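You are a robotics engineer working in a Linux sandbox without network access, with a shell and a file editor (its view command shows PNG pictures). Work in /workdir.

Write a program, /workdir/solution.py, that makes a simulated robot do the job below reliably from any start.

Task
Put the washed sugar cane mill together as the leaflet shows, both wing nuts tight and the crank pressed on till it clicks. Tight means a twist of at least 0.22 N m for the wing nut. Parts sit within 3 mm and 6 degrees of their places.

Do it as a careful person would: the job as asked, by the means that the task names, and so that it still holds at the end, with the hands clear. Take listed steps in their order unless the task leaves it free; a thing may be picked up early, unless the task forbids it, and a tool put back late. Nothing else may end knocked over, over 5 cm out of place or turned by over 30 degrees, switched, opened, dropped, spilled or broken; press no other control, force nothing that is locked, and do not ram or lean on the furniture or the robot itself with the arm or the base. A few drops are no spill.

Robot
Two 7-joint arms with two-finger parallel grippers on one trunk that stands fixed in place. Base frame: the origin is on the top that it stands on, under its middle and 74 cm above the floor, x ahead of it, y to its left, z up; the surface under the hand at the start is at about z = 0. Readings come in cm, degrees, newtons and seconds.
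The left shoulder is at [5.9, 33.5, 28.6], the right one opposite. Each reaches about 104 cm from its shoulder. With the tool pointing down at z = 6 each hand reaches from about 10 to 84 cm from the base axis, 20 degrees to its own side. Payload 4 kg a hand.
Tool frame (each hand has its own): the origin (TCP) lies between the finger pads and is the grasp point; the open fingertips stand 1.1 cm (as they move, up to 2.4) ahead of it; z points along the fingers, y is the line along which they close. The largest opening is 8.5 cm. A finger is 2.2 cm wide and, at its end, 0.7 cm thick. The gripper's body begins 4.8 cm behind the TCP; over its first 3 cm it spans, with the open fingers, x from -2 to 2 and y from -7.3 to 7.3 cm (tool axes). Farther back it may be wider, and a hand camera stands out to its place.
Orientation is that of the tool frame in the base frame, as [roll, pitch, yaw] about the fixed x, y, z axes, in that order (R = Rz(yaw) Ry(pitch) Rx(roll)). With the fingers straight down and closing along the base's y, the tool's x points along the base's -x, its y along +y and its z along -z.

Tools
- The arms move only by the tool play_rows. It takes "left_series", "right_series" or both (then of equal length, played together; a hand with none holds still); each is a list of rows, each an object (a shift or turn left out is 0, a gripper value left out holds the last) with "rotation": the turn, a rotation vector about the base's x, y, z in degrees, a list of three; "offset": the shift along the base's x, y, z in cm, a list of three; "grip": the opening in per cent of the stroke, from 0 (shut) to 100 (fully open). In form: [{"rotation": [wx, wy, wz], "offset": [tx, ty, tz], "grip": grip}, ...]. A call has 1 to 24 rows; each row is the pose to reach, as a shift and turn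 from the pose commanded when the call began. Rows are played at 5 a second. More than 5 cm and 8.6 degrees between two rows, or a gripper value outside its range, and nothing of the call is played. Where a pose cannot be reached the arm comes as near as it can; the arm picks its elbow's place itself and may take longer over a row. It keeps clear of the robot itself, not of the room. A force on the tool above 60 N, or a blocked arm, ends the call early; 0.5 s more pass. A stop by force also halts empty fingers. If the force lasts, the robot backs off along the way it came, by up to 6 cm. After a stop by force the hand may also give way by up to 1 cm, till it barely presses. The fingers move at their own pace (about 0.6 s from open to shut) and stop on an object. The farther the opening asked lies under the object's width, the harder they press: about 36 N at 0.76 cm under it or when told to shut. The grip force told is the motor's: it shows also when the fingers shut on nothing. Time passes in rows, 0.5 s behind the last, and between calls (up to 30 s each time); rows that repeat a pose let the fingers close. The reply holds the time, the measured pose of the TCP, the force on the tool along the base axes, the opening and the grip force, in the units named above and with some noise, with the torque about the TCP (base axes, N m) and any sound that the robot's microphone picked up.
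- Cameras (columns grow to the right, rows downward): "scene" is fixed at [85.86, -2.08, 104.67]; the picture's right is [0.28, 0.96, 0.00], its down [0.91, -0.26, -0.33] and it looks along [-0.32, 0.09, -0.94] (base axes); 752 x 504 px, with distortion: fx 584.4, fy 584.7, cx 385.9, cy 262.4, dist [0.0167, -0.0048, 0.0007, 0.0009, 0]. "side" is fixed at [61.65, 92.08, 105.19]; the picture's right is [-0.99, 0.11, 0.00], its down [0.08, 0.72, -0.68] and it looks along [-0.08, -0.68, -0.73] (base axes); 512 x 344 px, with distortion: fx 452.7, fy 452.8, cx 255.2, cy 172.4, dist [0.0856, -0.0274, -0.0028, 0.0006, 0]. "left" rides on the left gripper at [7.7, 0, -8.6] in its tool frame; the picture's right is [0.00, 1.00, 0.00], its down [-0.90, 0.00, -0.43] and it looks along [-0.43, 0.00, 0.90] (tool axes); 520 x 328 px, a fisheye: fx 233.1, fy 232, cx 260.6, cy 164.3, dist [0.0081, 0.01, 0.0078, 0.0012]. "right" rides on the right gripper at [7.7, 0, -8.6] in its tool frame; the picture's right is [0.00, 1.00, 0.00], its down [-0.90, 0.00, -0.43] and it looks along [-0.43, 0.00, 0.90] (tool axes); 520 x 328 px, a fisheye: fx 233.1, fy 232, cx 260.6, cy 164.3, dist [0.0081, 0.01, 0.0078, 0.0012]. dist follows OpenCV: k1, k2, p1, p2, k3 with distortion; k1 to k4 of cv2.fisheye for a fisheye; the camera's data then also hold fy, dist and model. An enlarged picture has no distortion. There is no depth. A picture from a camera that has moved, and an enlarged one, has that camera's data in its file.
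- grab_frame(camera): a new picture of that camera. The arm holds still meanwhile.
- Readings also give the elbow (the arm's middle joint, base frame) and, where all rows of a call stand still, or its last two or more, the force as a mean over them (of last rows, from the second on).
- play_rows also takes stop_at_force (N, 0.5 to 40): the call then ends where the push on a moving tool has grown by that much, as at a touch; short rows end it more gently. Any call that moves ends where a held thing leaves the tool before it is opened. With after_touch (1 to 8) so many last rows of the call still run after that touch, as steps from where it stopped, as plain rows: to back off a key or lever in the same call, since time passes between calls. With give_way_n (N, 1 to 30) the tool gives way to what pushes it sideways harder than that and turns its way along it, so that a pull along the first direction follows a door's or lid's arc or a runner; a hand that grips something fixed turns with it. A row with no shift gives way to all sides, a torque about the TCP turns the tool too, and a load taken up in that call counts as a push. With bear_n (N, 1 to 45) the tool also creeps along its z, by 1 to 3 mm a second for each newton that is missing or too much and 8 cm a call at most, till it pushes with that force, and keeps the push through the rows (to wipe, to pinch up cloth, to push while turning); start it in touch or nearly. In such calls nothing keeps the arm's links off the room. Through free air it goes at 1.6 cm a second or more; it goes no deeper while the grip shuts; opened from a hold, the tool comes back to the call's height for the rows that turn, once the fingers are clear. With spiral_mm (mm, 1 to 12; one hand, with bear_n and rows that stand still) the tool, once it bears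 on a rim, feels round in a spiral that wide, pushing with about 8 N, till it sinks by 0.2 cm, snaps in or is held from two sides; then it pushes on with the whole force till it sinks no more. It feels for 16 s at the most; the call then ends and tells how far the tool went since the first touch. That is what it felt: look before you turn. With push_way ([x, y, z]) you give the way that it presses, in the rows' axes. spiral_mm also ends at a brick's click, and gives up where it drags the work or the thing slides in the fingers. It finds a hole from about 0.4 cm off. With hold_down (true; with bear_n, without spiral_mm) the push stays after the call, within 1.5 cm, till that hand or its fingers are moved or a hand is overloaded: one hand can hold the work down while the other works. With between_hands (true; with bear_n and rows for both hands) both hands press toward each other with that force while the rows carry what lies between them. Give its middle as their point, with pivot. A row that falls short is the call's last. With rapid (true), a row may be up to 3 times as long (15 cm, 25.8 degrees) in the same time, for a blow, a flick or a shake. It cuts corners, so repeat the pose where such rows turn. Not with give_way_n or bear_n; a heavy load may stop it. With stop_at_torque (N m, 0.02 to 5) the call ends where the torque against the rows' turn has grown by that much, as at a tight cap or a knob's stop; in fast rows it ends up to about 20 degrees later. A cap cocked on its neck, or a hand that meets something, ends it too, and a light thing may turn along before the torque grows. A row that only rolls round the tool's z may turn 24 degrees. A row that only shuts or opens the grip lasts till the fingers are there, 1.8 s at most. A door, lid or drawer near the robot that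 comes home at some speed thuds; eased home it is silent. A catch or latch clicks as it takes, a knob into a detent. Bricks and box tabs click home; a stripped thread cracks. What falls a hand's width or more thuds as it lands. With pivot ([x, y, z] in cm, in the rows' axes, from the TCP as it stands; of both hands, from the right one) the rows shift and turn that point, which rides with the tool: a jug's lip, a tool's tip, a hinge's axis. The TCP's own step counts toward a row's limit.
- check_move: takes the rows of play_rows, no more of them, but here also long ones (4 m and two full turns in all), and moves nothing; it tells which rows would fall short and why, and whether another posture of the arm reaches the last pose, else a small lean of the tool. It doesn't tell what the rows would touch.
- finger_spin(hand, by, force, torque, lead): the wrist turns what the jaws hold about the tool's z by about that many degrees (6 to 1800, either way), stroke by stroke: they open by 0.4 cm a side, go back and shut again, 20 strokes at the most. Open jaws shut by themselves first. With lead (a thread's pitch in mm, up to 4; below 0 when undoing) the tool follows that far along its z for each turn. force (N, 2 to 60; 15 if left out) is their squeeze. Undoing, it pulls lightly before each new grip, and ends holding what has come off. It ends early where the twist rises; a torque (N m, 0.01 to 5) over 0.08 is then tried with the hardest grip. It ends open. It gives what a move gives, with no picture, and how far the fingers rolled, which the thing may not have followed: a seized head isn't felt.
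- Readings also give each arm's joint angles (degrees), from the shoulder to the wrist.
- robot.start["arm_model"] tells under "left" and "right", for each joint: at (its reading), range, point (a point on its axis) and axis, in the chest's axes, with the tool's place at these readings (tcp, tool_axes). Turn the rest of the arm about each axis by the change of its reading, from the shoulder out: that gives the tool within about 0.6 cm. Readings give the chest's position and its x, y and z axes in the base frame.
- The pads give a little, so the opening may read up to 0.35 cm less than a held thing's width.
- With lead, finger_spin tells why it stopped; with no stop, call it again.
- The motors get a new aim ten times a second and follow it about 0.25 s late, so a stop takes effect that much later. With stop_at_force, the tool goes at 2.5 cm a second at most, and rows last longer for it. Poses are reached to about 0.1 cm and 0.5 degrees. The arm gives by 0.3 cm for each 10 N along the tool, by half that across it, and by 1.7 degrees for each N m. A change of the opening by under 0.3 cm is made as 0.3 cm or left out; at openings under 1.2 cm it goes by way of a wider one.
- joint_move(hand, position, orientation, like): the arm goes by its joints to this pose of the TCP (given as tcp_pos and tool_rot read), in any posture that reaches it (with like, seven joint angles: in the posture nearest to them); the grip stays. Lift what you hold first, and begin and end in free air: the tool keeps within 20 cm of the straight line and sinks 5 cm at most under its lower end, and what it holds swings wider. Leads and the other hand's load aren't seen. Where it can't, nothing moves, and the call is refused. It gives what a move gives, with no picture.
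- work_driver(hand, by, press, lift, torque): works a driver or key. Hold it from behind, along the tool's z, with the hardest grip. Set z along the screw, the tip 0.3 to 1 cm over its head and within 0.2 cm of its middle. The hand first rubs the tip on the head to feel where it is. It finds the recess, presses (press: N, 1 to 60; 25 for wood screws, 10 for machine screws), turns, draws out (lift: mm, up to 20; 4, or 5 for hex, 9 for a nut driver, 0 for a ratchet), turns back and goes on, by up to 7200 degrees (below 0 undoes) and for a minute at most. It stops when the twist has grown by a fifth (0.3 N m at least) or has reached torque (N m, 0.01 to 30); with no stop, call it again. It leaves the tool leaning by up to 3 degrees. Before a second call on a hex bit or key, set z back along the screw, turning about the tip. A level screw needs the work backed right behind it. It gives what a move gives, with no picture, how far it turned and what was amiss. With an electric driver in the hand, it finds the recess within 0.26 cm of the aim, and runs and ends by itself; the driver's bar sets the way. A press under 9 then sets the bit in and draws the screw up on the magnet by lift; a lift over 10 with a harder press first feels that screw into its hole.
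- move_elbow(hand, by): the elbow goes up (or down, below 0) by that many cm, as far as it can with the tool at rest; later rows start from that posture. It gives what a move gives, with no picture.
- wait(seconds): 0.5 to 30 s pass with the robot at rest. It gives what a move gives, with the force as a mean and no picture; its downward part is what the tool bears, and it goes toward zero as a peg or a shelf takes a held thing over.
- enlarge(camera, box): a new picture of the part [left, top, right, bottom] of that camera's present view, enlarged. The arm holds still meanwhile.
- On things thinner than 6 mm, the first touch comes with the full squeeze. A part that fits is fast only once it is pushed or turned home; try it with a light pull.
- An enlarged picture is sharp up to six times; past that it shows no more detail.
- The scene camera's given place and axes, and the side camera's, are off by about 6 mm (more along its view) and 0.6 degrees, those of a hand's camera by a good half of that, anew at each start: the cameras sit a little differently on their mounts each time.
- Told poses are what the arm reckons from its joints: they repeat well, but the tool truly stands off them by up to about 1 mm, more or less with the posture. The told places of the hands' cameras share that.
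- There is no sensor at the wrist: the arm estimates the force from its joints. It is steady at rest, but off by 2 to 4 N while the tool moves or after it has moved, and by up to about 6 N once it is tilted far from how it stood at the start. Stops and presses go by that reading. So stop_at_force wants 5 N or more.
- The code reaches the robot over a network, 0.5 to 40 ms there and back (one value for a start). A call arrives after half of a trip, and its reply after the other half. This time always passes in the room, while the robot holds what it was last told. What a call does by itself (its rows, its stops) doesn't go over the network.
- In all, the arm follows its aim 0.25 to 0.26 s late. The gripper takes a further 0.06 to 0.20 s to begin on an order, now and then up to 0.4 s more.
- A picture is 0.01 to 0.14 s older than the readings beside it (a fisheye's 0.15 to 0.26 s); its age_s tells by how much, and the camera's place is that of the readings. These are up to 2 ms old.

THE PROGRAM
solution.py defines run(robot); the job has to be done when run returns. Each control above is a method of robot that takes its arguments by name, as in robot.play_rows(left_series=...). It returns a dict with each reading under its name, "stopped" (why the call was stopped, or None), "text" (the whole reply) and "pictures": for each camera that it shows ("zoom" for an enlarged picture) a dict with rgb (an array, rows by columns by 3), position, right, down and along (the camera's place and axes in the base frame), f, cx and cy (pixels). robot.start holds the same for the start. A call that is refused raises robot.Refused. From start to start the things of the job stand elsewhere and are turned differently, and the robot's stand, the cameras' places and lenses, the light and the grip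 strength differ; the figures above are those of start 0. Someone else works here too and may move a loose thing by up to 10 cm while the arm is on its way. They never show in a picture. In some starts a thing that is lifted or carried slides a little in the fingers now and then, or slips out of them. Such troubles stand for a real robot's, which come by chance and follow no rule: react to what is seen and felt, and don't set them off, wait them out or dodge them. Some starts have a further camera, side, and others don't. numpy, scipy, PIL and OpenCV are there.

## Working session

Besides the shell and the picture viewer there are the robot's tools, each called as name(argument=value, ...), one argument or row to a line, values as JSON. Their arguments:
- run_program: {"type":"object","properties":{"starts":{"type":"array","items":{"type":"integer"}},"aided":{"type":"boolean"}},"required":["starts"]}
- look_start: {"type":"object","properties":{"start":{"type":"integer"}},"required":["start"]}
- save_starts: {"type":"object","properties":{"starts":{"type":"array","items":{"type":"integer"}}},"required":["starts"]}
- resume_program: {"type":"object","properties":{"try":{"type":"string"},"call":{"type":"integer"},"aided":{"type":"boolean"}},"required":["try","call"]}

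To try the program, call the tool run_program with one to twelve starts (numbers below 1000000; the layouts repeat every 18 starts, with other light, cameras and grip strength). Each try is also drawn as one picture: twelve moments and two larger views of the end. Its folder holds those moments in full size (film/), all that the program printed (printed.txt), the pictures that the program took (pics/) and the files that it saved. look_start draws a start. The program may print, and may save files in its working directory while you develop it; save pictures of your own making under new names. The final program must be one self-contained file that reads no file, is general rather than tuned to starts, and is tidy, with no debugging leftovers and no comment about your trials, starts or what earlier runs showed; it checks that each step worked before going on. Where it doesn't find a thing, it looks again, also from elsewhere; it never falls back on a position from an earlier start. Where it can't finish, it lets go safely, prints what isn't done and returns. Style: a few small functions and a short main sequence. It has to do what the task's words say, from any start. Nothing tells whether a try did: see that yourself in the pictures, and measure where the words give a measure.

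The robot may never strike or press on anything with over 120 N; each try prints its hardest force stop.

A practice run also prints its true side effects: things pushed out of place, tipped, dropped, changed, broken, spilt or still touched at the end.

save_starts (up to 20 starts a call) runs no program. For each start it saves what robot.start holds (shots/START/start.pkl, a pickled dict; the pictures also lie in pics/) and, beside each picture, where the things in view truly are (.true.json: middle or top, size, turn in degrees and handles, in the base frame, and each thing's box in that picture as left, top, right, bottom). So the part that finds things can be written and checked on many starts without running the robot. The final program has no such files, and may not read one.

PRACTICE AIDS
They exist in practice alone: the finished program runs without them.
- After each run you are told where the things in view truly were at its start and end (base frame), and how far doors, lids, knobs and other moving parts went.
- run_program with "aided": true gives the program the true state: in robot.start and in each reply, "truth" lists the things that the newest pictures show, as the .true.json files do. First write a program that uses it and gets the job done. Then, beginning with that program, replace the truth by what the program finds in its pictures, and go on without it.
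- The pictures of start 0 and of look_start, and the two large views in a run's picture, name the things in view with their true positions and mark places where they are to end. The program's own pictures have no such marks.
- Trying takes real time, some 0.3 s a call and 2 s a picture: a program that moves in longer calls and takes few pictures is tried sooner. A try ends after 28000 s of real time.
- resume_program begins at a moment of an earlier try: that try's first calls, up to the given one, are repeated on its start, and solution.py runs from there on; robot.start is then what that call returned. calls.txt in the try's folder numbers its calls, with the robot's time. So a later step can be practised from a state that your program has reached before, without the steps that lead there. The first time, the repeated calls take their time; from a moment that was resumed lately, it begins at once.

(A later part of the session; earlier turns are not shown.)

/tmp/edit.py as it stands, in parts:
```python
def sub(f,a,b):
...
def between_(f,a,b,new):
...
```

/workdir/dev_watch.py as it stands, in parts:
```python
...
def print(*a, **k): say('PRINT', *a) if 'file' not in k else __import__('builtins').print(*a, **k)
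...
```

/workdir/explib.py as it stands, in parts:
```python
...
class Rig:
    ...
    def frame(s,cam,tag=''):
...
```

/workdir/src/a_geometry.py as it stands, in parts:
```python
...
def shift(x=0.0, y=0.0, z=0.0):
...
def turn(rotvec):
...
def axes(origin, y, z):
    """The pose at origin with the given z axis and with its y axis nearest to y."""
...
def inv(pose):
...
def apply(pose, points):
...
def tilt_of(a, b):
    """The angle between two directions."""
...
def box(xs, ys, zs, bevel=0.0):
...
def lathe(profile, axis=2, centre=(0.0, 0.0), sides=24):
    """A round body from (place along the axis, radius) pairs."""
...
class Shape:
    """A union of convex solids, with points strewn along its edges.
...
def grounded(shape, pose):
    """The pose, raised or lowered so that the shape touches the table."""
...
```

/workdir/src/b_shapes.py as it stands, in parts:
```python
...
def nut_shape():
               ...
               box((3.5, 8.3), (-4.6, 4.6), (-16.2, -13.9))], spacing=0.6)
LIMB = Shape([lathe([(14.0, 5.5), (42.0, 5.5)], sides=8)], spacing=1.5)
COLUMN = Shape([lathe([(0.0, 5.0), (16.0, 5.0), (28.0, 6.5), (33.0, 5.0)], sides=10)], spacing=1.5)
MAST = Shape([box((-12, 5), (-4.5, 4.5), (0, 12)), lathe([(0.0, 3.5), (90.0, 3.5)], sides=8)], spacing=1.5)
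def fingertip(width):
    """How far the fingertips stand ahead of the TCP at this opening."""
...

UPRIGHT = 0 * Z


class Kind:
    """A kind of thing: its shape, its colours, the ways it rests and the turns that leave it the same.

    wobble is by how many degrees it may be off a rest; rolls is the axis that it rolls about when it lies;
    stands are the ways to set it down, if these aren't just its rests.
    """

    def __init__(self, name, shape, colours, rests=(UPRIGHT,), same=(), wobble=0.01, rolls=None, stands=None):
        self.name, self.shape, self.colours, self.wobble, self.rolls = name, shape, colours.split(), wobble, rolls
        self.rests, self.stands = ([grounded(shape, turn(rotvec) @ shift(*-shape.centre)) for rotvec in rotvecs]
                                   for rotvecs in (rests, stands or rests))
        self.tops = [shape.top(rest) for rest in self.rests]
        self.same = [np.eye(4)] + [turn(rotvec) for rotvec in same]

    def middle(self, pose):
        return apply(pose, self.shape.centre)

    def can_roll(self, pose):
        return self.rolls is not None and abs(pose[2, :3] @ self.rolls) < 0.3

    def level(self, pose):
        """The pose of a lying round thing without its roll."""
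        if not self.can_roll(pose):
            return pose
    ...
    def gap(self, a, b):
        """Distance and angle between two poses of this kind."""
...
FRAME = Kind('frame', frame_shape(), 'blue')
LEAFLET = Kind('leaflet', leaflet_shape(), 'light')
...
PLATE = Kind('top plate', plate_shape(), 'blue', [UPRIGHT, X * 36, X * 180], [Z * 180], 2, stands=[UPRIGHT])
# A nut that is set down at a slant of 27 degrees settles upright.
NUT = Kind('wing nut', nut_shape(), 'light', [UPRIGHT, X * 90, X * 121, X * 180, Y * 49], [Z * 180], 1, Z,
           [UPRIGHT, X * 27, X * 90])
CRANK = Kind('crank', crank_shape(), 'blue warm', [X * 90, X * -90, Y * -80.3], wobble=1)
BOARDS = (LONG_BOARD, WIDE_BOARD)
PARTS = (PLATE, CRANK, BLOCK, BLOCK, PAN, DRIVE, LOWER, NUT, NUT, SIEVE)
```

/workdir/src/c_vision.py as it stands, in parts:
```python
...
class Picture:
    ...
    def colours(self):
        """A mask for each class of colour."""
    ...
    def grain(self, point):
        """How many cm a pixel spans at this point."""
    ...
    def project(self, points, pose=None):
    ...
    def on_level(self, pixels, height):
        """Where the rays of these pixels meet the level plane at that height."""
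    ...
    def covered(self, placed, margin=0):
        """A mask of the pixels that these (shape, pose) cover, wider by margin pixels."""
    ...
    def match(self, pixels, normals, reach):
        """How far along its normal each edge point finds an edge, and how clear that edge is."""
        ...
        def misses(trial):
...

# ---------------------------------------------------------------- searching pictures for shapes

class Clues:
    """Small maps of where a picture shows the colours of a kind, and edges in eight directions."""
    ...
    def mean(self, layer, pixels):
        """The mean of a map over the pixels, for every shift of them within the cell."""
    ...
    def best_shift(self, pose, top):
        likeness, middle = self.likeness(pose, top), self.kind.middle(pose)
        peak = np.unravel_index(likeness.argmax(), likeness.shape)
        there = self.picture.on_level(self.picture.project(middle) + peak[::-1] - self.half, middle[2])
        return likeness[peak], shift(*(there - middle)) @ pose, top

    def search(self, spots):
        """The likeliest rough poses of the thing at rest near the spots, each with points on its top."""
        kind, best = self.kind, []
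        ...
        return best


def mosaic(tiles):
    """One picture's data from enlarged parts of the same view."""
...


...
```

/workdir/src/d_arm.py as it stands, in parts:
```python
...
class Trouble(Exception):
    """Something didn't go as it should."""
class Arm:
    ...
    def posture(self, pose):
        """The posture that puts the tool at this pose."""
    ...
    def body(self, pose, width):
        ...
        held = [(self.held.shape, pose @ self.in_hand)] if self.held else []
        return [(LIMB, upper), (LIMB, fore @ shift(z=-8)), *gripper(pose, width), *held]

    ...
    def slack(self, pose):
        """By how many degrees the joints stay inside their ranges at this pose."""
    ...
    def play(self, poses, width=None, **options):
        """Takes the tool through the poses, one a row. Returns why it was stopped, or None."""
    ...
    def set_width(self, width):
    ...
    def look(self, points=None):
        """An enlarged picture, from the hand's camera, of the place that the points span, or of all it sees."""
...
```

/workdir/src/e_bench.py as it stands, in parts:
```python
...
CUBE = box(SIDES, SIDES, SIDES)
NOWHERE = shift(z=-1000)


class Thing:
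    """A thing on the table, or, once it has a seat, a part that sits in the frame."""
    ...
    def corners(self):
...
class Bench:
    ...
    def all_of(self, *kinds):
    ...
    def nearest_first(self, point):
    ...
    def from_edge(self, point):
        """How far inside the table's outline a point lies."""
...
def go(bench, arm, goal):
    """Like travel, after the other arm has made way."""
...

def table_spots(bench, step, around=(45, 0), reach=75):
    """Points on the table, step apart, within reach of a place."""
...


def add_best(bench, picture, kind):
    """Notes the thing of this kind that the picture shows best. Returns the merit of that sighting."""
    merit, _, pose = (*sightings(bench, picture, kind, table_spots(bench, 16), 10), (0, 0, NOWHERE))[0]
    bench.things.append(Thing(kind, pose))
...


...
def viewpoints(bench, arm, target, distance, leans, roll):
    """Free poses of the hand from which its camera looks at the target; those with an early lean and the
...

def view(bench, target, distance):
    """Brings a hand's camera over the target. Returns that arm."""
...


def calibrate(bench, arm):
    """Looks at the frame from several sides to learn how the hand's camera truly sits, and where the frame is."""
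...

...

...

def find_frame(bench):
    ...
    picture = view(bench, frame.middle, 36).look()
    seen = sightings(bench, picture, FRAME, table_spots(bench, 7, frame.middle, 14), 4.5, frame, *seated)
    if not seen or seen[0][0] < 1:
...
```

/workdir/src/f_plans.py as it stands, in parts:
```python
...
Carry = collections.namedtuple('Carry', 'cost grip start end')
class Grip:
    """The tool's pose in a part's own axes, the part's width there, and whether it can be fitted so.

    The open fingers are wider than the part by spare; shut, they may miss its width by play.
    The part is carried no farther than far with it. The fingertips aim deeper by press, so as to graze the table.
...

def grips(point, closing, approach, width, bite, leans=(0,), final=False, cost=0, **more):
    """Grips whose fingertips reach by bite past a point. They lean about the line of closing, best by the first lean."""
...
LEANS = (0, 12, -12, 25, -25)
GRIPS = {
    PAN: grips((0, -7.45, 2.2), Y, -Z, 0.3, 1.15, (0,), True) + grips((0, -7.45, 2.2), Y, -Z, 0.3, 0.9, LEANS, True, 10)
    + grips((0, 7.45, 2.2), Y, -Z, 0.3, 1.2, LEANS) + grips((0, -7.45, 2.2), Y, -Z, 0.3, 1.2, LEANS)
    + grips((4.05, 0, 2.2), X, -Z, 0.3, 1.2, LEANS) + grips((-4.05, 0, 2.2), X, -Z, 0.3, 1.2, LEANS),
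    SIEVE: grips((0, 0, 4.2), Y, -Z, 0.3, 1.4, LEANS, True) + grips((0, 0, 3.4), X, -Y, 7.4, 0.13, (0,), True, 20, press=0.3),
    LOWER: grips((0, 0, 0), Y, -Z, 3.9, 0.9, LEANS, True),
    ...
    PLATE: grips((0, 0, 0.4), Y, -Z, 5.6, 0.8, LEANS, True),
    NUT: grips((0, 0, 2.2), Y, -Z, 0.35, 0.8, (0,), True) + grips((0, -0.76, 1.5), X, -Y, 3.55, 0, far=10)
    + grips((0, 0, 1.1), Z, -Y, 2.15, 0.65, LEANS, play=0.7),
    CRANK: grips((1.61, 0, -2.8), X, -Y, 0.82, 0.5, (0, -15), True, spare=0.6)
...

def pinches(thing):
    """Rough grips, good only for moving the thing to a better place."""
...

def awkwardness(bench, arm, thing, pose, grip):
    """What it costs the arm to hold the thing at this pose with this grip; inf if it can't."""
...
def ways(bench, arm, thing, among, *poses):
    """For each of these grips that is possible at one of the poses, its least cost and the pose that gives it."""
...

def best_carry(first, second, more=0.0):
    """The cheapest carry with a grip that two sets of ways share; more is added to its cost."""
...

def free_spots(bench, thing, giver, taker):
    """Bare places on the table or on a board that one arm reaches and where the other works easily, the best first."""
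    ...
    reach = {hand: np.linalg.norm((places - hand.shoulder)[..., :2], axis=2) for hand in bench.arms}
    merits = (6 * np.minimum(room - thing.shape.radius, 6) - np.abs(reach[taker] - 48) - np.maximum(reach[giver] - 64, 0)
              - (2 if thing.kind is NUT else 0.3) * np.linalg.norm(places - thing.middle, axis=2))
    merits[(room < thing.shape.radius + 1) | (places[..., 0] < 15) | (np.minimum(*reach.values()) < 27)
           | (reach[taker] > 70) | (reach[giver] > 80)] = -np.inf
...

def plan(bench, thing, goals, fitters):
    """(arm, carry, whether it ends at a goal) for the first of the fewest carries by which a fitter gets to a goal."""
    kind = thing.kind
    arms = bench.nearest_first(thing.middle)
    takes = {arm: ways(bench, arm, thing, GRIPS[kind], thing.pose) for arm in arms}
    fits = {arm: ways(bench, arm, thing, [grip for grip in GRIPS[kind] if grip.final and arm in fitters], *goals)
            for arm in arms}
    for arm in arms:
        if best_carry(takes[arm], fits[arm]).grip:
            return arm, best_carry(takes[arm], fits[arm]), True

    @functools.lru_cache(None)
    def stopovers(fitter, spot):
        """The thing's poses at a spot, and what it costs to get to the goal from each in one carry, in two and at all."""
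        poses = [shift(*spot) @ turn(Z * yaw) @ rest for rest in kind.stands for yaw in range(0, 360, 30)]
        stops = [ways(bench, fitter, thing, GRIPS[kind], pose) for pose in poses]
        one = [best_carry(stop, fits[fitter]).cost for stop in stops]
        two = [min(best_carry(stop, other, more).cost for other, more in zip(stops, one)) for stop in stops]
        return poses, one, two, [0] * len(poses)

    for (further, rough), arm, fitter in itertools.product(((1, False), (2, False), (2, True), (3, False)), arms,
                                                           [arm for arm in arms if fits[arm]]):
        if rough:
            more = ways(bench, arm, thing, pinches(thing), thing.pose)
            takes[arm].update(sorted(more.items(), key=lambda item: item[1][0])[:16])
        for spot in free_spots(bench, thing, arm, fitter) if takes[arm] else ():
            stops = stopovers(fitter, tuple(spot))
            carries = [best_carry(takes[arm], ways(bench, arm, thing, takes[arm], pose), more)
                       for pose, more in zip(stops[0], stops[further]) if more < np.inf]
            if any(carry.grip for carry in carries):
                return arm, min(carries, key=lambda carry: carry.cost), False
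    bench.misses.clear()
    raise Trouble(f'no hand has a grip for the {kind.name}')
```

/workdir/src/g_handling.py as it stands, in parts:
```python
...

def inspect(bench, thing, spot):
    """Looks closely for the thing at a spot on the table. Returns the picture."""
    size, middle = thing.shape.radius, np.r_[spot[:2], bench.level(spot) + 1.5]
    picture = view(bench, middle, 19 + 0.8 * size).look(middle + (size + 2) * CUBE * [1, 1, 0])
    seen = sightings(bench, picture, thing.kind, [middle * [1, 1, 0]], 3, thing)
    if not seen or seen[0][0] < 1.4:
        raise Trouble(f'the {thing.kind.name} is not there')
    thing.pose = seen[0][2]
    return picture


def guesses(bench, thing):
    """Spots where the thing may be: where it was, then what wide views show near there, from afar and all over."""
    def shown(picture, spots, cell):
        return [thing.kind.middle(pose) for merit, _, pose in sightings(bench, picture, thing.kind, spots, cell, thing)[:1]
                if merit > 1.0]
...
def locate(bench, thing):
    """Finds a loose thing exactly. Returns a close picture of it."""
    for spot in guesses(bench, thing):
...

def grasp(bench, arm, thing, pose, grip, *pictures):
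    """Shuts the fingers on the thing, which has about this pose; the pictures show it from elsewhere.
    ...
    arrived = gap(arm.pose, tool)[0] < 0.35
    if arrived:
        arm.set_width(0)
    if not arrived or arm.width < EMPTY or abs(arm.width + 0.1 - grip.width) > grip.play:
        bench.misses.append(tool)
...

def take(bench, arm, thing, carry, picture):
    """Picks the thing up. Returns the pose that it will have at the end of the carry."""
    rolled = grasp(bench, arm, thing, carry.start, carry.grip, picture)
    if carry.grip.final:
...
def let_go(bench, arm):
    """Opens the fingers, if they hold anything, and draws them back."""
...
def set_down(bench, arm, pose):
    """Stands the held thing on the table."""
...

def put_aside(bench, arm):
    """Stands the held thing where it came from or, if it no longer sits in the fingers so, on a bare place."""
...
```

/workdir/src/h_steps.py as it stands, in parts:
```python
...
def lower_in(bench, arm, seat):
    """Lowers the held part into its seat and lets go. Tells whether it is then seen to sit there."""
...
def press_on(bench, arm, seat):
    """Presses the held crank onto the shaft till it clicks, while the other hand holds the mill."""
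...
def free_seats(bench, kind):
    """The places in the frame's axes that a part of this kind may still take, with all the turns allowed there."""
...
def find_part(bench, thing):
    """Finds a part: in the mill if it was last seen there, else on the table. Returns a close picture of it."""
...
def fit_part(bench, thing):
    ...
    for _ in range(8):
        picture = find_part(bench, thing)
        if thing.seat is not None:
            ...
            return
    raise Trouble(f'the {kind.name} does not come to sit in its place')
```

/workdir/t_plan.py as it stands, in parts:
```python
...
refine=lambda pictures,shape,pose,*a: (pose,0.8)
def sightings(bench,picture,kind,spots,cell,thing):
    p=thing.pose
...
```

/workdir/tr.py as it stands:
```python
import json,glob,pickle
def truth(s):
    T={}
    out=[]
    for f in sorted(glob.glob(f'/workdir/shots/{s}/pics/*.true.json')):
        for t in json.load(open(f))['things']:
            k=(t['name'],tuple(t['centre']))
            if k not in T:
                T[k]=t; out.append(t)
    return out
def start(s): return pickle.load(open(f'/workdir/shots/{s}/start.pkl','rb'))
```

```bash
cd /workdir && cat > /tmp/t.py <<'EOF'
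import re,glob,collections,numpy as np
S=collections.defaultdict(list)
for f in glob.glob('runs/03[0-7]*/log.txt'):
    last=None
    for l in open(f):
        m=re.match(r'\[\d+ \d+s\] sightings (.*?) \[\(([\d.]+), ([\d.]+)\)',l)
        if m: last=m
        if '] plan ' in l and last: S[last[1]].append((float(last[3]),float(last[2]))); last=None
for k,v in S.items(): print(k,len(v),np.percentile(v,[0,3,10,25,50,90],axis=0).T.round(2).tolist())
exec(open('/workdir/offline.py').read())
t=Thing(NUT,shift(40,0,0.76)@turn(X*90)@turn(Z*19))
seen=set()
for g in sorted(pinches(t),key=lambda g:g.cost)[:90]:
    p=NUT.level(t.pose)@g.pose
    k=(round(g.cost),round(g.width,2),int(round(np.degrees(np.arctan2(p[1,1],p[0,1]))))%180,round(tilt_of(p[:3,2],-Z)),round(p[2,3],1))
    if k not in seen: seen.add(k); print(k,end=' ')
EOF
python3 /tmp/t.py
```

```text
juice pan 45 [[0.53, 0.57, 0.62, 0.67, 0.73, 0.79], [2.13, 2.18, 2.31, 2.43, 2.58, 2.71]]
sieve 45 [[0.68, 0.79, 0.82, 0.85, 0.88, 0.92], [2.48, 2.51, 2.55, 2.61, 2.7, 2.92]]
lower roller 42 [[0.36, 0.39, 0.42, 0.43, 0.47, 0.55], [1.42, 1.44, 1.5, 1.7, 1.79, 2.03]]
bearing block 96 [[0.48, 0.59, 0.62, 0.69, 0.72, 0.79], [1.96, 2.3, 2.45, 2.51, 2.6, 2.78]]
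drive roller 42 [[0.4, 0.41, 0.47, 0.55, 0.62, 0.72], [1.57, 1.83, 1.96, 2.19, 2.34, 2.58]]
top plate 44 [[0.46, 0.62, 0.85, 0.92, 0.93, 0.96], [1.76, 2.39, 2.89, 3.07, 3.17, 3.25]]
wing nut 215 [[0.43, 0.51, 0.6, 0.69, 0.73, 0.84], [1.5, 1.74, 2.18, 2.32, 2.47, 2.75]]
crank 51 [[0.31, 0.48, 0.75, 0.88, 0.92, 0.94], [1.46, 1.92, 2.76, 3.07, 3.16, 3.23]]
(71, np.float64(2.19), 90, 0, np.float64(2.5)) (86, np.float64(2.19), 90, 15, np.float64(2.7)) (86, np.float64(2.72), 75, 0, np.float64(2.4)) (86, np.float64(2.72), 105, 0, np.float64(2.4)) (87, np.float64(2.23), 90, 15, np.float64(2.7)) (89, np.float64(1.82), 60, 30, np.float64(2.7)) (96, np.float64(2.04), 75, 30, np.float64(2.7)) (97, np.float64(3.06), 120, 0, np.float64(2.4)) (97, np.float64(3.06), 60, 0, np.float64(2.4)) (97, np.float64(2.57), 75, 15, np.float64(2.7)) (99, np.float64(2.65), 105, 15, np.float64(2.7)) (101, np.float64(2.19), 90, 30, np.float64(2.7)) (101, np.float64(3.2), 45, 0, np.float64(2.4)) (101, np.float64(3.2), 135, 0, np.float64(2.4)) (101, np.float64(2.72), 75, 15, np.float64(2.6)) (101, np.float64(2.72), 105, 15, np.float64(2.6)) (102, np.float64(2.23), 90, 30, np.float64(2.7)) (104, np.float64(3.29), 150, 0, np.float64(2.4)) (104, np.float64(3.29), 30, 0, np.float64(2.4)) (108, np.float64(2.92), 60, 15, np.float64(2.6)) (110, np.float64(3.49), 15, 0, np.float64(2.4)) (110, np.float64(3.49), 165, 0, np.float64(2.4)) (111, np.float64(3.52), 0, 0, np.float64(2.4)) (111, np.float64(2.19), 90, 0, np.float64(2.9)) (112, np.float64(3.06), 120, 15, np.float64(2.6)) (112, np.float64(3.06), 60, 15, np.float64(2.6)) (114, np.float64(2.62), 105, 30, np.float64(2.7)) (114, np.float64(1.82), 60, 15, np.float64(3.1)) (115, np.float64(3.15), 45, 15, np.float64(2.6)) (116, np.float64(3.2), 45, 15, np.float64(2.6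)) (116, np.float64(3.2), 135, 15, np.float64(2.6)) (116, np.float64(2.71), 75, 30, np.float64(2.7)) (116, np.float64(2.71), 105, 30, np.float64(2.7)) (117, np.float64(2.74), 45, 30, np.float64(2.7)) (118, np.float64(3.26), 150, 15, np.float64(2.6)) (118, np.float64(1.93), 45, 15, np.float64(3.1)) (118, np.float64(3.28), 30, 15, np.float64(2.6)) (119, np.float64(3.29), 150, 15, np.float64(2.6)) (119, np.float64(3.29), 30, 15, np.float64(2.6)) (121, np.float64(3.36), 165, 15, np.float64(2.6)) (121, np.float64(2.04), 75, 15, np.float64(3.1)) (122, np.float64(3.4), 0, 15, np.float64(2.6)) (122, np.float64(2.06), 30, 15, np.float64(3.1)) 
```

```bash
cd /workdir && rm -rf old/src_037 && cp -r src old/src_037 && cat > /tmp/e1.py <<'EOF'
import sys; sys.path.insert(0,'/tmp')
from edit import *
# --- limbs
sub('src/b_shapes.py','''LIMB = Shape([lathe([(14.0, 5.5), (42.0, 5.5)], sides=8)], spacing=1.5)
''','''# The upper arm's shape widens, since the elbow wanders aside.
UPPER_ARM = Shape([np.vstack([lathe([(0.0, 5.2)], sides=8) * [1, 1.3, 1], lathe([(42.0, 7.0)], sides=8) * [1, 1.7, 1]])],
                  spacing=1.5)
FOREARM = Shape([lathe([(0.0, 5.5), (34.0, 5.5)], sides=8)], spacing=1.5)
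''')
sub('src/d_arm.py',"[(LIMB, upper), (LIMB, fore @ shift(z=-8)), ","[(UPPER_ARM, upper), (FOREARM, fore), ")
# --- slants
between_('src/b_shapes.py',"    wobble is by how many","    def middle(self, pose):",'''    wobble is by how many degrees it may be off a rest; rolls is the axis that it rolls about when it lies;
    stands are the ways to set it down, if these aren't just its rests. Slants are all the ways it may lie
    when it leans on something low.
    """

    def __init__(self, name, shape, colours, rests=(UPRIGHT,), same=(), wobble=0.01, rolls=None, stands=None):
        self.name, self.shape, self.colours, self.wobble, self.rolls = name, shape, colours.split(), wobble, rolls
        self.same = [np.eye(4)] + [turn(rotvec) for rotvec in same]
        self.rests, self.stands, slants = ([grounded(shape, turn(rotvec) @ shift(*-shape.centre)) for rotvec in rotvecs]
                                           for rotvecs in (rests, stands or rests, TILTS))
        self.slants = [pose for pose in slants if self.middle(pose)[2] < self.middle(self.rests[0])[2] + 1.3]

''')
sub('src/b_shapes.py',"UPRIGHT = 0 * Z\n","""UPRIGHT = 0 * Z
TILTS = [tilt * apply(turn(Z * 360 * k / count), X) for tilt in range(0, 181, 20)
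         for count in [max(1, round(18 * np.sin(np.radians(tilt))))] for k in range(count)]
""")
sub('src/b_shapes.py','''# A nut that is set down at a slant of 27 degrees settles upright.
NUT = Kind('wing nut', nut_shape(), 'light', [UPRIGHT, X * 90, X * 121, X * 180, Y * 49], [Z * 180], 1, Z,
           [UPRIGHT, X * 27, X * 90])
''','''NUT = Kind('wing nut', nut_shape(), 'light', [UPRIGHT, X * 90, X * 121, X * 180, Y * 49], [Z * 180], 1, Z, [UPRIGHT, X * 90])
''')
between_('src/c_vision.py',"    def search(self, spots):","def mosaic",'''    def search(self, spots, rests, count):
        """The likeliest rough poses of the thing near the spots, in any of these rests and turned any way."""
        kind, best = self.kind, []
        spots = [spot for spot in spots if self.mean(8, self.picture.project([spot])).sum() > 0.1 * min(self.half, 15) ** 2]
        hits = [self.best_shift(shift(*spot) @ turn(Z * yaw) @ rest, top)
                for rest in rests for top in [kind.shape.top(rest)] for spot in spots for yaw in range(0, 360, 8)]
        for likeness, pose in sorted(hits, key=lambda hit: -hit[0])[:200]:
            new = all(np.any(np.array(kind.gap(pose, other)) > (0.2 * kind.shape.radius, 15)) for other in best)
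            if new and likeness > 0.15 and len(best) < count:
                best.append(pose)
        return best


''')
sub('src/c_vision.py',"shift(*(there - middle)) @ pose, top","shift(*(there - middle)) @ pose")
sub('src/c_vision.py','''# ---------------------------------------------------------------- searching pictures''','''def leaning(pictures, kind, pose, screens, doubt):
    """Like refine, for a thing that may lean on something."""
    return refine(pictures, kind.shape, pose, [doubt, doubt, 0.6, 12, 12, 8], screens, doubt + 0.3)


# ---------------------------------------------------------------- searching pictures''')
between_('src/e_bench.py',"def sightings(","def table_spots",'''def sightings(bench, pictures, kind, spots, cell, *but):
    """(merit, share of edges confirmed, pose) of what looks like this kind near the spots, the best first.

    The first picture is searched. With a second one from elsewhere, the thing may also lean.
    """
    picture, found = pictures[0], []
    others = [(thing.shape, thing.pose) for thing in bench.things
              if thing not in but and (thing.kind not in BOARDS or kind in BOARDS)]
    leaflet = [(thing.shape, thing.pose) for thing in bench.all_of(LEAFLET)]
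    hidden = picture.covered(others + picture.screens, 4) | picture.covered(leaflet, 2.5 / picture.grain(spots[0]))
    ground = picture.on_level(np.mgrid[:picture.size[0]:8, :picture.size[1]:8].T, 0.0)
    beyond = np.array([[bench.from_edge(point) < 2 for point in row] for row in ground], np.uint8)
    hidden |= cv2.resize(beyond, picture.size, interpolation=cv2.INTER_NEAREST) > 0
    clues = Clues(picture, kind, np.mean(spots, 0), cell, hidden)
    tries = [(at_rest, pose, 0.0) for pose in clues.search(spots, kind.rests, 6)]
    if len(pictures) > 1:
        tries += [(leaning, pose, 0.2) for pose in [pose for _, pose, _ in tries[:3]] + clues.search(spots, kind.slants, 12)]
    for settle, pose, handicap in tries:
        middle, eye = kind.middle(pose), picture.pose[:3, 3]
        rise = bench.level(middle) * (kind in PARTS)
        pose = shift(*(eye - middle) * rise / (eye - middle)[2]) @ pose
        pose, share = settle(pictures, kind, pose, others, 0.2 + kind.shape.radius / 8)
        likeness = clues.likeness(pose, kind.shape.top(pose))[clues.half, clues.half]
        found.append((2 * share + likeness - handicap, share, pose))
    return sorted(found, key=lambda sighting: -sighting[0])


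''')
sub('src/e_bench.py',"sightings(bench, picture, kind, table_spots(bench, 16), 10)","sightings(bench, [picture], kind, table_spots(bench, 16), 10)")
sub('src/e_bench.py',"sightings(bench, picture, FRAME,","sightings(bench, [picture], FRAME,")
between_('src/e_bench.py',"def view(","def calibrate",'''def view(bench, target, distance, leans=FROM_ABOVE):
    """Brings a hand's camera over the target. Returns that arm."""
    for arm in bench.nearest_first(target):
        roll = np.clip(arm.posture(arm.pose)[5], -60, 60)
        for pose in viewpoints(bench, arm, target, distance, leans, roll):
            arm.set_width(8.5)
            go(bench, arm, pose)
            return arm
    raise Trouble('no hand can look there')


''')
sub('src/e_bench.py',"NOWHERE = shift(z=-1000)\n","""NOWHERE = shift(z=-1000)
# The leans of a hand at which its camera looks down, the best first.
FROM_ABOVE, ASLANT = (25, 10, -5, 40, -20, 55), (-10, -25, 55, 5)
""")
between_('src/g_handling.py',"def inspect(","def guesses",'''def inspect(bench, thing, spot):
    """Looks closely for the thing at a spot; from two sides, unless it clearly rests as usual. Returns the pictures."""
    size, middle, pictures = thing.shape.radius, np.r_[spot[:2], bench.level(spot) + 1.5], []
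    for leans in (FROM_ABOVE, ASLANT):
        pictures.append(view(bench, middle, 19 + 0.8 * size, leans).look(middle + (size + 2) * CUBE * [1, 1, 0]))
        seen = sightings(bench, pictures, thing.kind, [middle * [1, 1, 0]], 3, thing)
        if not seen or seen[0][1] > 0.66:
            break
    if not seen or seen[0][0] < 1.3:
        raise Trouble(f'the {thing.kind.name} is not there')
    thing.pose = seen[0][2]
    return pictures


''')
sub('src/g_handling.py',"sightings(bench, picture, thing.kind, spots, cell, thing)[:1]","sightings(bench, [picture], thing.kind, spots, cell, thing)[:1]")
sub('src/g_handling.py',"Returns a close picture of it.","Returns close pictures of it.")
sub('src/g_handling.py',"def take(bench, arm, thing, carry, picture):","def take(bench, arm, thing, carry, pictures):")
sub('src/g_handling.py',"carry.start, carry.grip, picture)","carry.start, carry.grip, pictures)")
sub('src/g_handling.py',"def grasp(bench, arm, thing, pose, grip, *pictures):","def grasp(bench, arm, thing, pose, grip, pictures=()):")
sub('src/g_handling.py',"    if arrived:\n        arm.set_width(0)\n","    if arrived:\n        arm.set_width(grip.shut)\n")
sub('src/g_handling.py','''def put_aside(''','''def stand_up(bench, arm, nut, carry, pictures):
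    """Tips a lying nut up in its place. The hold on its wing tips is poor, so it stays low."""
    grasp(bench, arm, nut, carry.start, carry.grip, pictures)
    lying = NUT.level(nut.pose) @ shift(y=carry.grip.press)
    arm.play([shift(z=hover) @ lying @ step @ carry.grip.pose
              for step, hover in zip(TIPPING, [0.3] * (len(TIPPING) - 1) + [0.12])])
    let_go(bench, arm)


def put_aside(''')
sub('src/h_steps.py',"Returns a close picture of it.","Returns close pictures of it.")
sub('src/h_steps.py',"            return picture\n","            return [picture]\n")
between_('src/h_steps.py',"        picture = find_part(bench, thing)","    raise Trouble(f'the {kind.name} does not come",'''        pictures = find_part(bench, thing)
        if thing.seat is not None:
            return
        goals = [bench.frame.pose @ above @ seat for seat in free_seats(bench, kind)]
        arm, carry, final = plan(bench, thing, goals, fitters)
        if carry.grip in WING_TIPS:
            stand_up(bench, arm, thing, carry, pictures)
            continue
        end = take(bench, arm, thing, carry, pictures)
        seat = inv(bench.frame.pose @ above) @ end
        if not final:
            set_down(bench, arm, end)
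        elif kind is CRANK:
            return press_on(bench, arm, seat)
        elif lower_in(bench, arm, seat):
            return
''')
# --- plans
between_('src/f_plans.py',"    The open fingers are wider","def grips(",'''    The open fingers are wider than the part by spare; told to shut so far, they may miss its width by play.
    The fingertips aim deeper by press, so as to graze the table.
    """

    def __init__(self, pose, width, final=False, cost=0, spare=1.2, play=0.35, press=0.0, shut=0.0):
        self.pose, self.width, self.final, self.cost, self.play = pose, width, final, cost, play
        self.opening, self.press, self.shut = min(8.4, width + spare), press, shut


''')
sub('src/f_plans.py',''' + grips((0, -0.76, 1.5), X, -Y, 3.55, 0, far=10)
    + grips((0, 0, 1.1), Z, -Y, 2.15, 0.65, LEANS, play=0.7),''',''' + grips((0, 0, 1.1), Z, -Y, 2.15, 0.65, LEANS, play=0.7),''')
between_('src/f_plans.py',"def pinches(","def awkwardness",'''# A lying nut is held by its wing tips and tipped about the rim of its hub, to a slant from which it settles upright.
WING_TIPS = grips((0, -0.76, 1.5), X, -Y, 3.55, 0, press=0.15, shut=3.15)
TIPPING = [shift(y=-0.76) @ turn(X * -angle) @ shift(y=0.76) for angle in range(0, 64, 7)]


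def pinches(thing):
    """Rough grips, good only for moving the thing to a better place. Those are best that catch its widest points well."""
    pose, found = thing.kind.level(thing.pose), []
    along = axes(thing.middle, pose[:3, np.abs(pose[2, :3]).argmin()], -Z)
    for yaw, lean, lift in itertools.product(range(0, 360, 15), (0, 15, -15, 30, -30), (0.05, 0.45, 0.9)):
        tool = along @ turn(Z * yaw) @ turn(Y * lean)
        tool = shift(z=thing.corners[:, 2].min() + lift + 1.1 * abs(tool[2, 0]) - tool[2, 3]) @ tool
        points = apply(inv(tool) @ thing.pose, thing.shape.skin)
        caught, near = (points[(np.abs(points[:, 0]) < 1.1 + more) & (points[:, 2] < more), 1] for more in (-0.2, 0.3))
        if len(caught) and 0.2 < np.ptp(near) < 7.5:
            width = np.ptp(near)
            tool = tool @ shift(0, (near.min() + near.max()) / 2, -fingertip(width))
            cost = 30 * width + 100 * (width - np.ptp(caught) + lift) + abs(lean)
            found.append(Grip(inv(pose) @ tool, width, False, cost, 1.5, 2.0))
    return found


''')
sub('src/f_plans.py',"}\n\n\n# A lying nut","}\n# A lying nut")
between_('src/f_plans.py',"def best_carry(","def free_spots",'''def cheapest(carries):
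    return min(carries, key=lambda carry: carry.cost, default=Carry(np.inf, None, None, None))


def best_carry(first, second, more=0.0):
    """The cheapest carry with a grip that two sets of ways share; more is added to its cost."""
    return cheapest(Carry(first[grip][0] + second[grip][0] + more, grip, first[grip][1], second[grip][1])
                    for grip in first if grip in second)


def tippings(bench, arm, thing, pose):
    """The carries with which the arm can stand up a nut that lies at this pose on a level place, far from the edge."""
    if thing.kind is not NUT or abs(pose[2, 2]) > 0.1 or bench.from_edge(pose[:3, 3]) < 12:
        return
    lying = axes(pose[:3, 3], Z, pose[:3, 2])
    if np.ptp([bench.level(point) for point in apply(lying, box((-2, 2), (0, 0), (-2.5, 2.5)))]) > 0:
        return
    for grip in WING_TIPS:
        if all(arm.slack(lying @ step @ grip.pose) > 8 for step in TIPPING):
            cost = np.mean([awkwardness(bench, arm, thing, lying @ step, grip) for step in TIPPING[::3]])
            yield from [Carry(cost, grip, lying, lying @ TIPPING[-1])] * (cost < np.inf)


''')
between_('src/f_plans.py',"    merits = (6 * np.minimum","    merits[(room <",'''    inside = cv2.distanceTransform(np.uint8(heights >= 0), cv2.DIST_L2, 5) / 2
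    merits = (6 * np.minimum(room - thing.shape.radius, 6) + 2 * np.minimum(inside, 22) - np.abs(reach[taker] - 48)
              - np.maximum(reach[giver] - 64, 0) - 0.3 * np.linalg.norm(places - thing.middle, axis=2))
''')
between_('src/f_plans.py',"def plan(",None,'''def plan(bench, thing, goals, fitters):
    """(arm, carry, whether it is the last) for the first of the fewest carries that get the thing to a goal,
    by a fitter, or that get a lying nut upright."""
    kind = thing.kind
    arms = bench.nearest_first(thing.middle)
    takes = {arm: ways(bench, arm, thing, GRIPS[kind], thing.pose) for arm in arms}
    fits = {arm: ways(bench, arm, thing, [grip for grip in GRIPS[kind] if grip.final and arm in fitters], *goals)
            for arm in arms}

    def last_carry(arm, pose, holds):
        return cheapest([best_carry(holds, fits[arm]), *tippings(bench, arm, thing, pose)])

    @functools.lru_cache(None)
    def stopovers(fitter, spot):
        """The thing's poses at a spot, and what it costs to get on from each in one carry, in two and at all."""
        poses = [shift(*spot) @ turn(Z * yaw) @ rest for rest in kind.stands for yaw in range(0, 360, 30)]
        stops = [ways(bench, fitter, thing, GRIPS[kind], pose) for pose in poses]
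        one = [last_carry(fitter, pose, stop).cost for pose, stop in zip(poses, stops)]
        two = [min(best_carry(stop, other, more).cost for other, more in zip(stops, one)) for stop in stops]
        return poses, one, two, [0] * len(poses)

    for arm in arms:
        carry = last_carry(arm, thing.pose, takes[arm])
        if carry.grip:
            return arm, carry, True
    for (further, rough), arm, fitter in itertools.product(((1, False), (2, False), (2, True), (3, False)), arms,
                                                           [arm for arm in arms if fits[arm]]):
        if rough:
            more = ways(bench, arm, thing, pinches(thing), thing.pose)
            takes[arm].update(sorted(more.items(), key=lambda item: item[1][0])[:16])
        for spot in free_spots(bench, thing, arm, fitter) if takes[arm] else ():
            stops = stopovers(fitter, tuple(spot))
            carry = cheapest(best_carry(takes[arm], ways(bench, arm, thing, takes[arm], pose), more)
                             for pose, more in zip(stops[0], stops[further]) if more < np.inf)
            if carry.grip:
                return arm, carry, False
    bench.misses.clear()
    raise Trouble(f'no hand has a grip for the {kind.name}')
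''')
EOF
python3 /tmp/e1.py; cat t_plan.py; cat mkbench.py | head -40; grep -n "LIMB\|\.tops\|far" src/*.py *.py | grep -v "^solution" | head
```

```text
exec(open('/workdir/offline.py').read())
import time
class Sim:
    Refused=RuntimeError
    def __init__(self,b): self.b=b; self.rows=0; self.worst=(99,'')
    def wait(self,**k): return {}
    def play_rows(self,rapid=False,**k):
        for arm in self.b.arms:
            rows=k.get(arm.side+'_series')
            if not rows: continue
            st=arm.pose; prev=st
            for r in rows:
                p=turn(r.get('rotation',[0,0,0]))@st; p[:3,3]=st[:3,3]+r.get('offset',[0,0,0])
                d,a=gap(prev,p); assert d<=(15 if rapid else 5) and (a<=(25.8 if rapid else 8.6) or d<0.01 and a<=24),(d,a); prev=p; self.rows+=1
                s=arm.slack(p)
                if s<self.worst[0]: self.worst=(round(s),arm.side,arm.posture(p).round().tolist())
            w=rows[-1].get('grip'); w=None if w is None else (w*0.085 or DEV['w'])
            set_pose(arm,p,w)
        DEV['stop']=DEV.get('stop',0)-('stop_at_torque' in k)
        return {'stopped':'torque' if 'stop_at_torque' in k and DEV['stop']<=0 else None}
Arm.raise_elbow=lambda self: None
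Arm.look=lambda self,points=None: 'pic'
refine=lambda pictures,shape,pose,*a: (pose,0.8)
def sightings(bench,picture,kind,spots,cell,thing):
    p=thing.pose
    if kind is NUT and p[2,2]>0.8: p=shift(z=bench.level(p[:3,3]))@flat(p)
    return [(3,0.8,p)]
_plan=plan
def plan(bench,thing,goal,fitters):
    t0=time.time(); arm,c,final=_plan(bench,thing,goal,fitters); DEV['w']=c.grip.width
    DEV['out'].append(f"{arm.side[0]}{(GRIPS[thing.kind]+[c.grip]).index(c.grip) if c.grip.play<1 else 'P%.1f'%c.grip.width}"+('' if final else f"@{c.end[0,3]:.0f},{c.end[1,3]:.0f}d{gap(c.end,c.start)[0]:.0f}")+f"({c.cost:.0f}"+(f" {time.time()-t0:.0f}s)" if time.time()-t0>3 else ')'))
    return arm,c,final
KINDS=[globals()[k] for k in sys.argv[1].split(',')] if sys.argv[1]!='all' else [PAN,SIEVE,LOWER,BLOCK,DRIVE,PLATE,NUT,CRANK]
is_tight=lambda arm: True
def see_gripped(bench,arm,p): arm.bias=np.eye(4)
def see_frame(*a): pass
def bear(arm,way,f):
    arm.heard='snap'; o=b.other(arm)
    if f>20: DEV['out'].append('gap %.1f holder %s'%(clearance(arm.body(arm.pose,0.8)[:4],o.body(o.pose,5.6)[:4],9),(round(rotvec_of(inv(b.frame.pose)@arm.pose@arm.in_hand)[0]),'cam',(inv(arm.in_hand)[2,0]).round(),'room',round(clearance(gripper(arm.pose,1.4),b.placed(),3),1))))
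_hm=hold_mill
def hold_mill(b,arm):
    w=DEV['w']; DEV['w']=5.6; _hm(b,arm); DEV['w']=w; DEV['out'].append('H%.1f lean %.0f r%.1f'%(b.room(arm,arm.pose,5.6,4,*b.things),tilt_of(arm.pose[:3,2],-Z),b.room(arm,arm.pose,6.8,4)))
for s in map(int,sys.argv[2:]):
    b=load_ck(f'benches/{s}.pkl'); b.robot=sim=Sim(b); DEV['out']=[]; b.misses=[]
    for a in b.arms: a.robot=sim; a.heard=''
    for board in b.all_of(*BOARDS): board.pose = board.kind.nearest(board.pose, b.frame.pose)
    for kind in (PAN,SIEVE,LOWER,BLOCK,DRIVE,PLATE,NUT,CRANK):
        for thing,seat in zip(b.all_of(kind),SEATS[kind]):
            if kind in KINDS:
                DEV['out'].append('| '+kind.name.split()[-1])
                try:
                    fit_part(b,thing)
                    if kind is NUT and thing.seat is not None: DEV['w']=0.35; DEV['stop']=3; tighten(b,thing)
                    if thing.seat is None and not any(a.held for a in b.arms): raise Trouble('loops')
                except Trouble as e:
                    DEV['out'].append(f'!!! {e} @{thing.middle.round()}')
                    for a in b.arms: a.held=None; set_pose(a,parking(a))
            thing.seat=[q for q in SEATS[kind] if all(o.seat is None or gap(q,o.seat)[0]>2 for o in b.all_of(kind))][0] if thing.seat is None else thing.seat; b.set_frame(b.frame.pose)
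    print(s,f'yaw {rotvec_of(b.frame.pose)[2]:.0f}',' '.join(DEV['out']),'rows',sim.rows,'slack',sim.worst,flush=True)
exec(open('/workdir/offline.py').read())
import time
NAMES={'frame':'blue mill frame','leaflet':'cane mill leaflet','wide board':'wide dark parts board','long board':'long dark parts board','juice pan':'juice pan','sieve':'sieve plate','lower roller':'grooved lower roller','drive roller':'fluted drive roller','bearing block':'brass bearing block','top plate':'blue top plate','wing nut':'wing nut','crank':'mill crank'}
os.makedirs('benches',exist_ok=True)
for s in map(int,sys.argv[1:]):
    t0=time.time()
    L=pickle.load(open(glob.glob(f'runs/00[89]_start{s}/log.pkl')[0],'rb')); T=tr.truth(s%18)
    b=Bench(Mock(s)); b.robot=None
    for a in b.arms: a.robot=None; set_pose(a,parking(a))
    P=Picture(mosaic(L[1:10]),np.eye(4),b.fixtures); b.table=table_outline(P)
    add_best(b,P,FRAME); b.frame=b.things[0]
    def snap(th):
        c=[t for t in T if t['name']==NAMES[th.kind.name]]
        return min(c,key=lambda t:np.linalg.norm(th.middle-t['centre'])) if c else None
    t=snap(b.frame); P.mount=inv(P.told)@shift(*(t['centre']-b.frame.middle)*[1,1,0])@P.told
    b.frame.pose=shift(*t['centre'][:2])@turn(Z*t['yaw'])
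    t=[t for t in T if 'leaflet' in t['name']]
    if t: b.things.append(Thing(LEAFLET,shift(*t[0]['centre'][:2])@turn(Z*t[0]['yaw'])))
    out=[]
    for kind in (*BOARDS,*PARTS):
        seen=sightings(b,P,kind,table_spots(b,16),10)
        th=Thing(kind,seen[0][2] if seen else np.eye(4)); t=snap(th); e=np.linalg.norm(th.middle-t['centre']) if t else -1
        out.append(f"{'BAD ' if e>1.5 else ''}{kind.name.split()[-1]} {seen[0][0] if seen else 0:.1f}/{e:.1f}")
        if e>1.5: th.pose=shift(*t['centre'][:2],t['foot_top_z'][0])@turn(Z*t['yaw'])@(turn(Z*-90) if kind.rolls is X else np.eye(4))@kind.rests[min(len(kind.rests)-1,int(t["tilt"]>45))]
        elif t: th.pose=shift(*(t['centre']-th.middle)*[1,1,0])@th.pose
        b.things.append(th)
    print(s,', '.join(out),f'{time.time()-t0:.0f}s',flush=True)
    open(f'benches/{s%18}.pkl','wb').write(dumps((b,None,0)))
src/b_shapes.py:114:    """How far the fingertips stand ahead of the TCP at this opening."""
src/c_vision.py:101:        """How far along its normal each edge point finds an edge, and how clear that edge is."""
src/c_vision.py:222:        eye, far = (apply(inv(pose), p) for p in (picture.pose[:3, 3], picture.on_level(around, -20.0)))
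src/c_vision.py:223:        around = around[shape.entry(eye, far, picture.grain(pose[:3, 3])) > 1]
src/c_vision.py:264:    """The outline of the green table top, as far as the picture shows it."""
src/e_bench.py:55:        """How far inside the table's outline a point lies."""
src/e_bench.py:67:        """How far the arm at this pose keeps from everything, but no more than enough."""
src/f_plans.py:10:    The open fingers are wider than the part by spare; told to shut so far, they may miss its width by play.
src/f_plans.py:101:    """The carries with which the arm can stand up a nut that lies at this pose on a level place, far from the edge."""
src/g_handling.py:25:    """Spots where the thing may be: where it was, then what wide views show near there, from afar and all over."""
```

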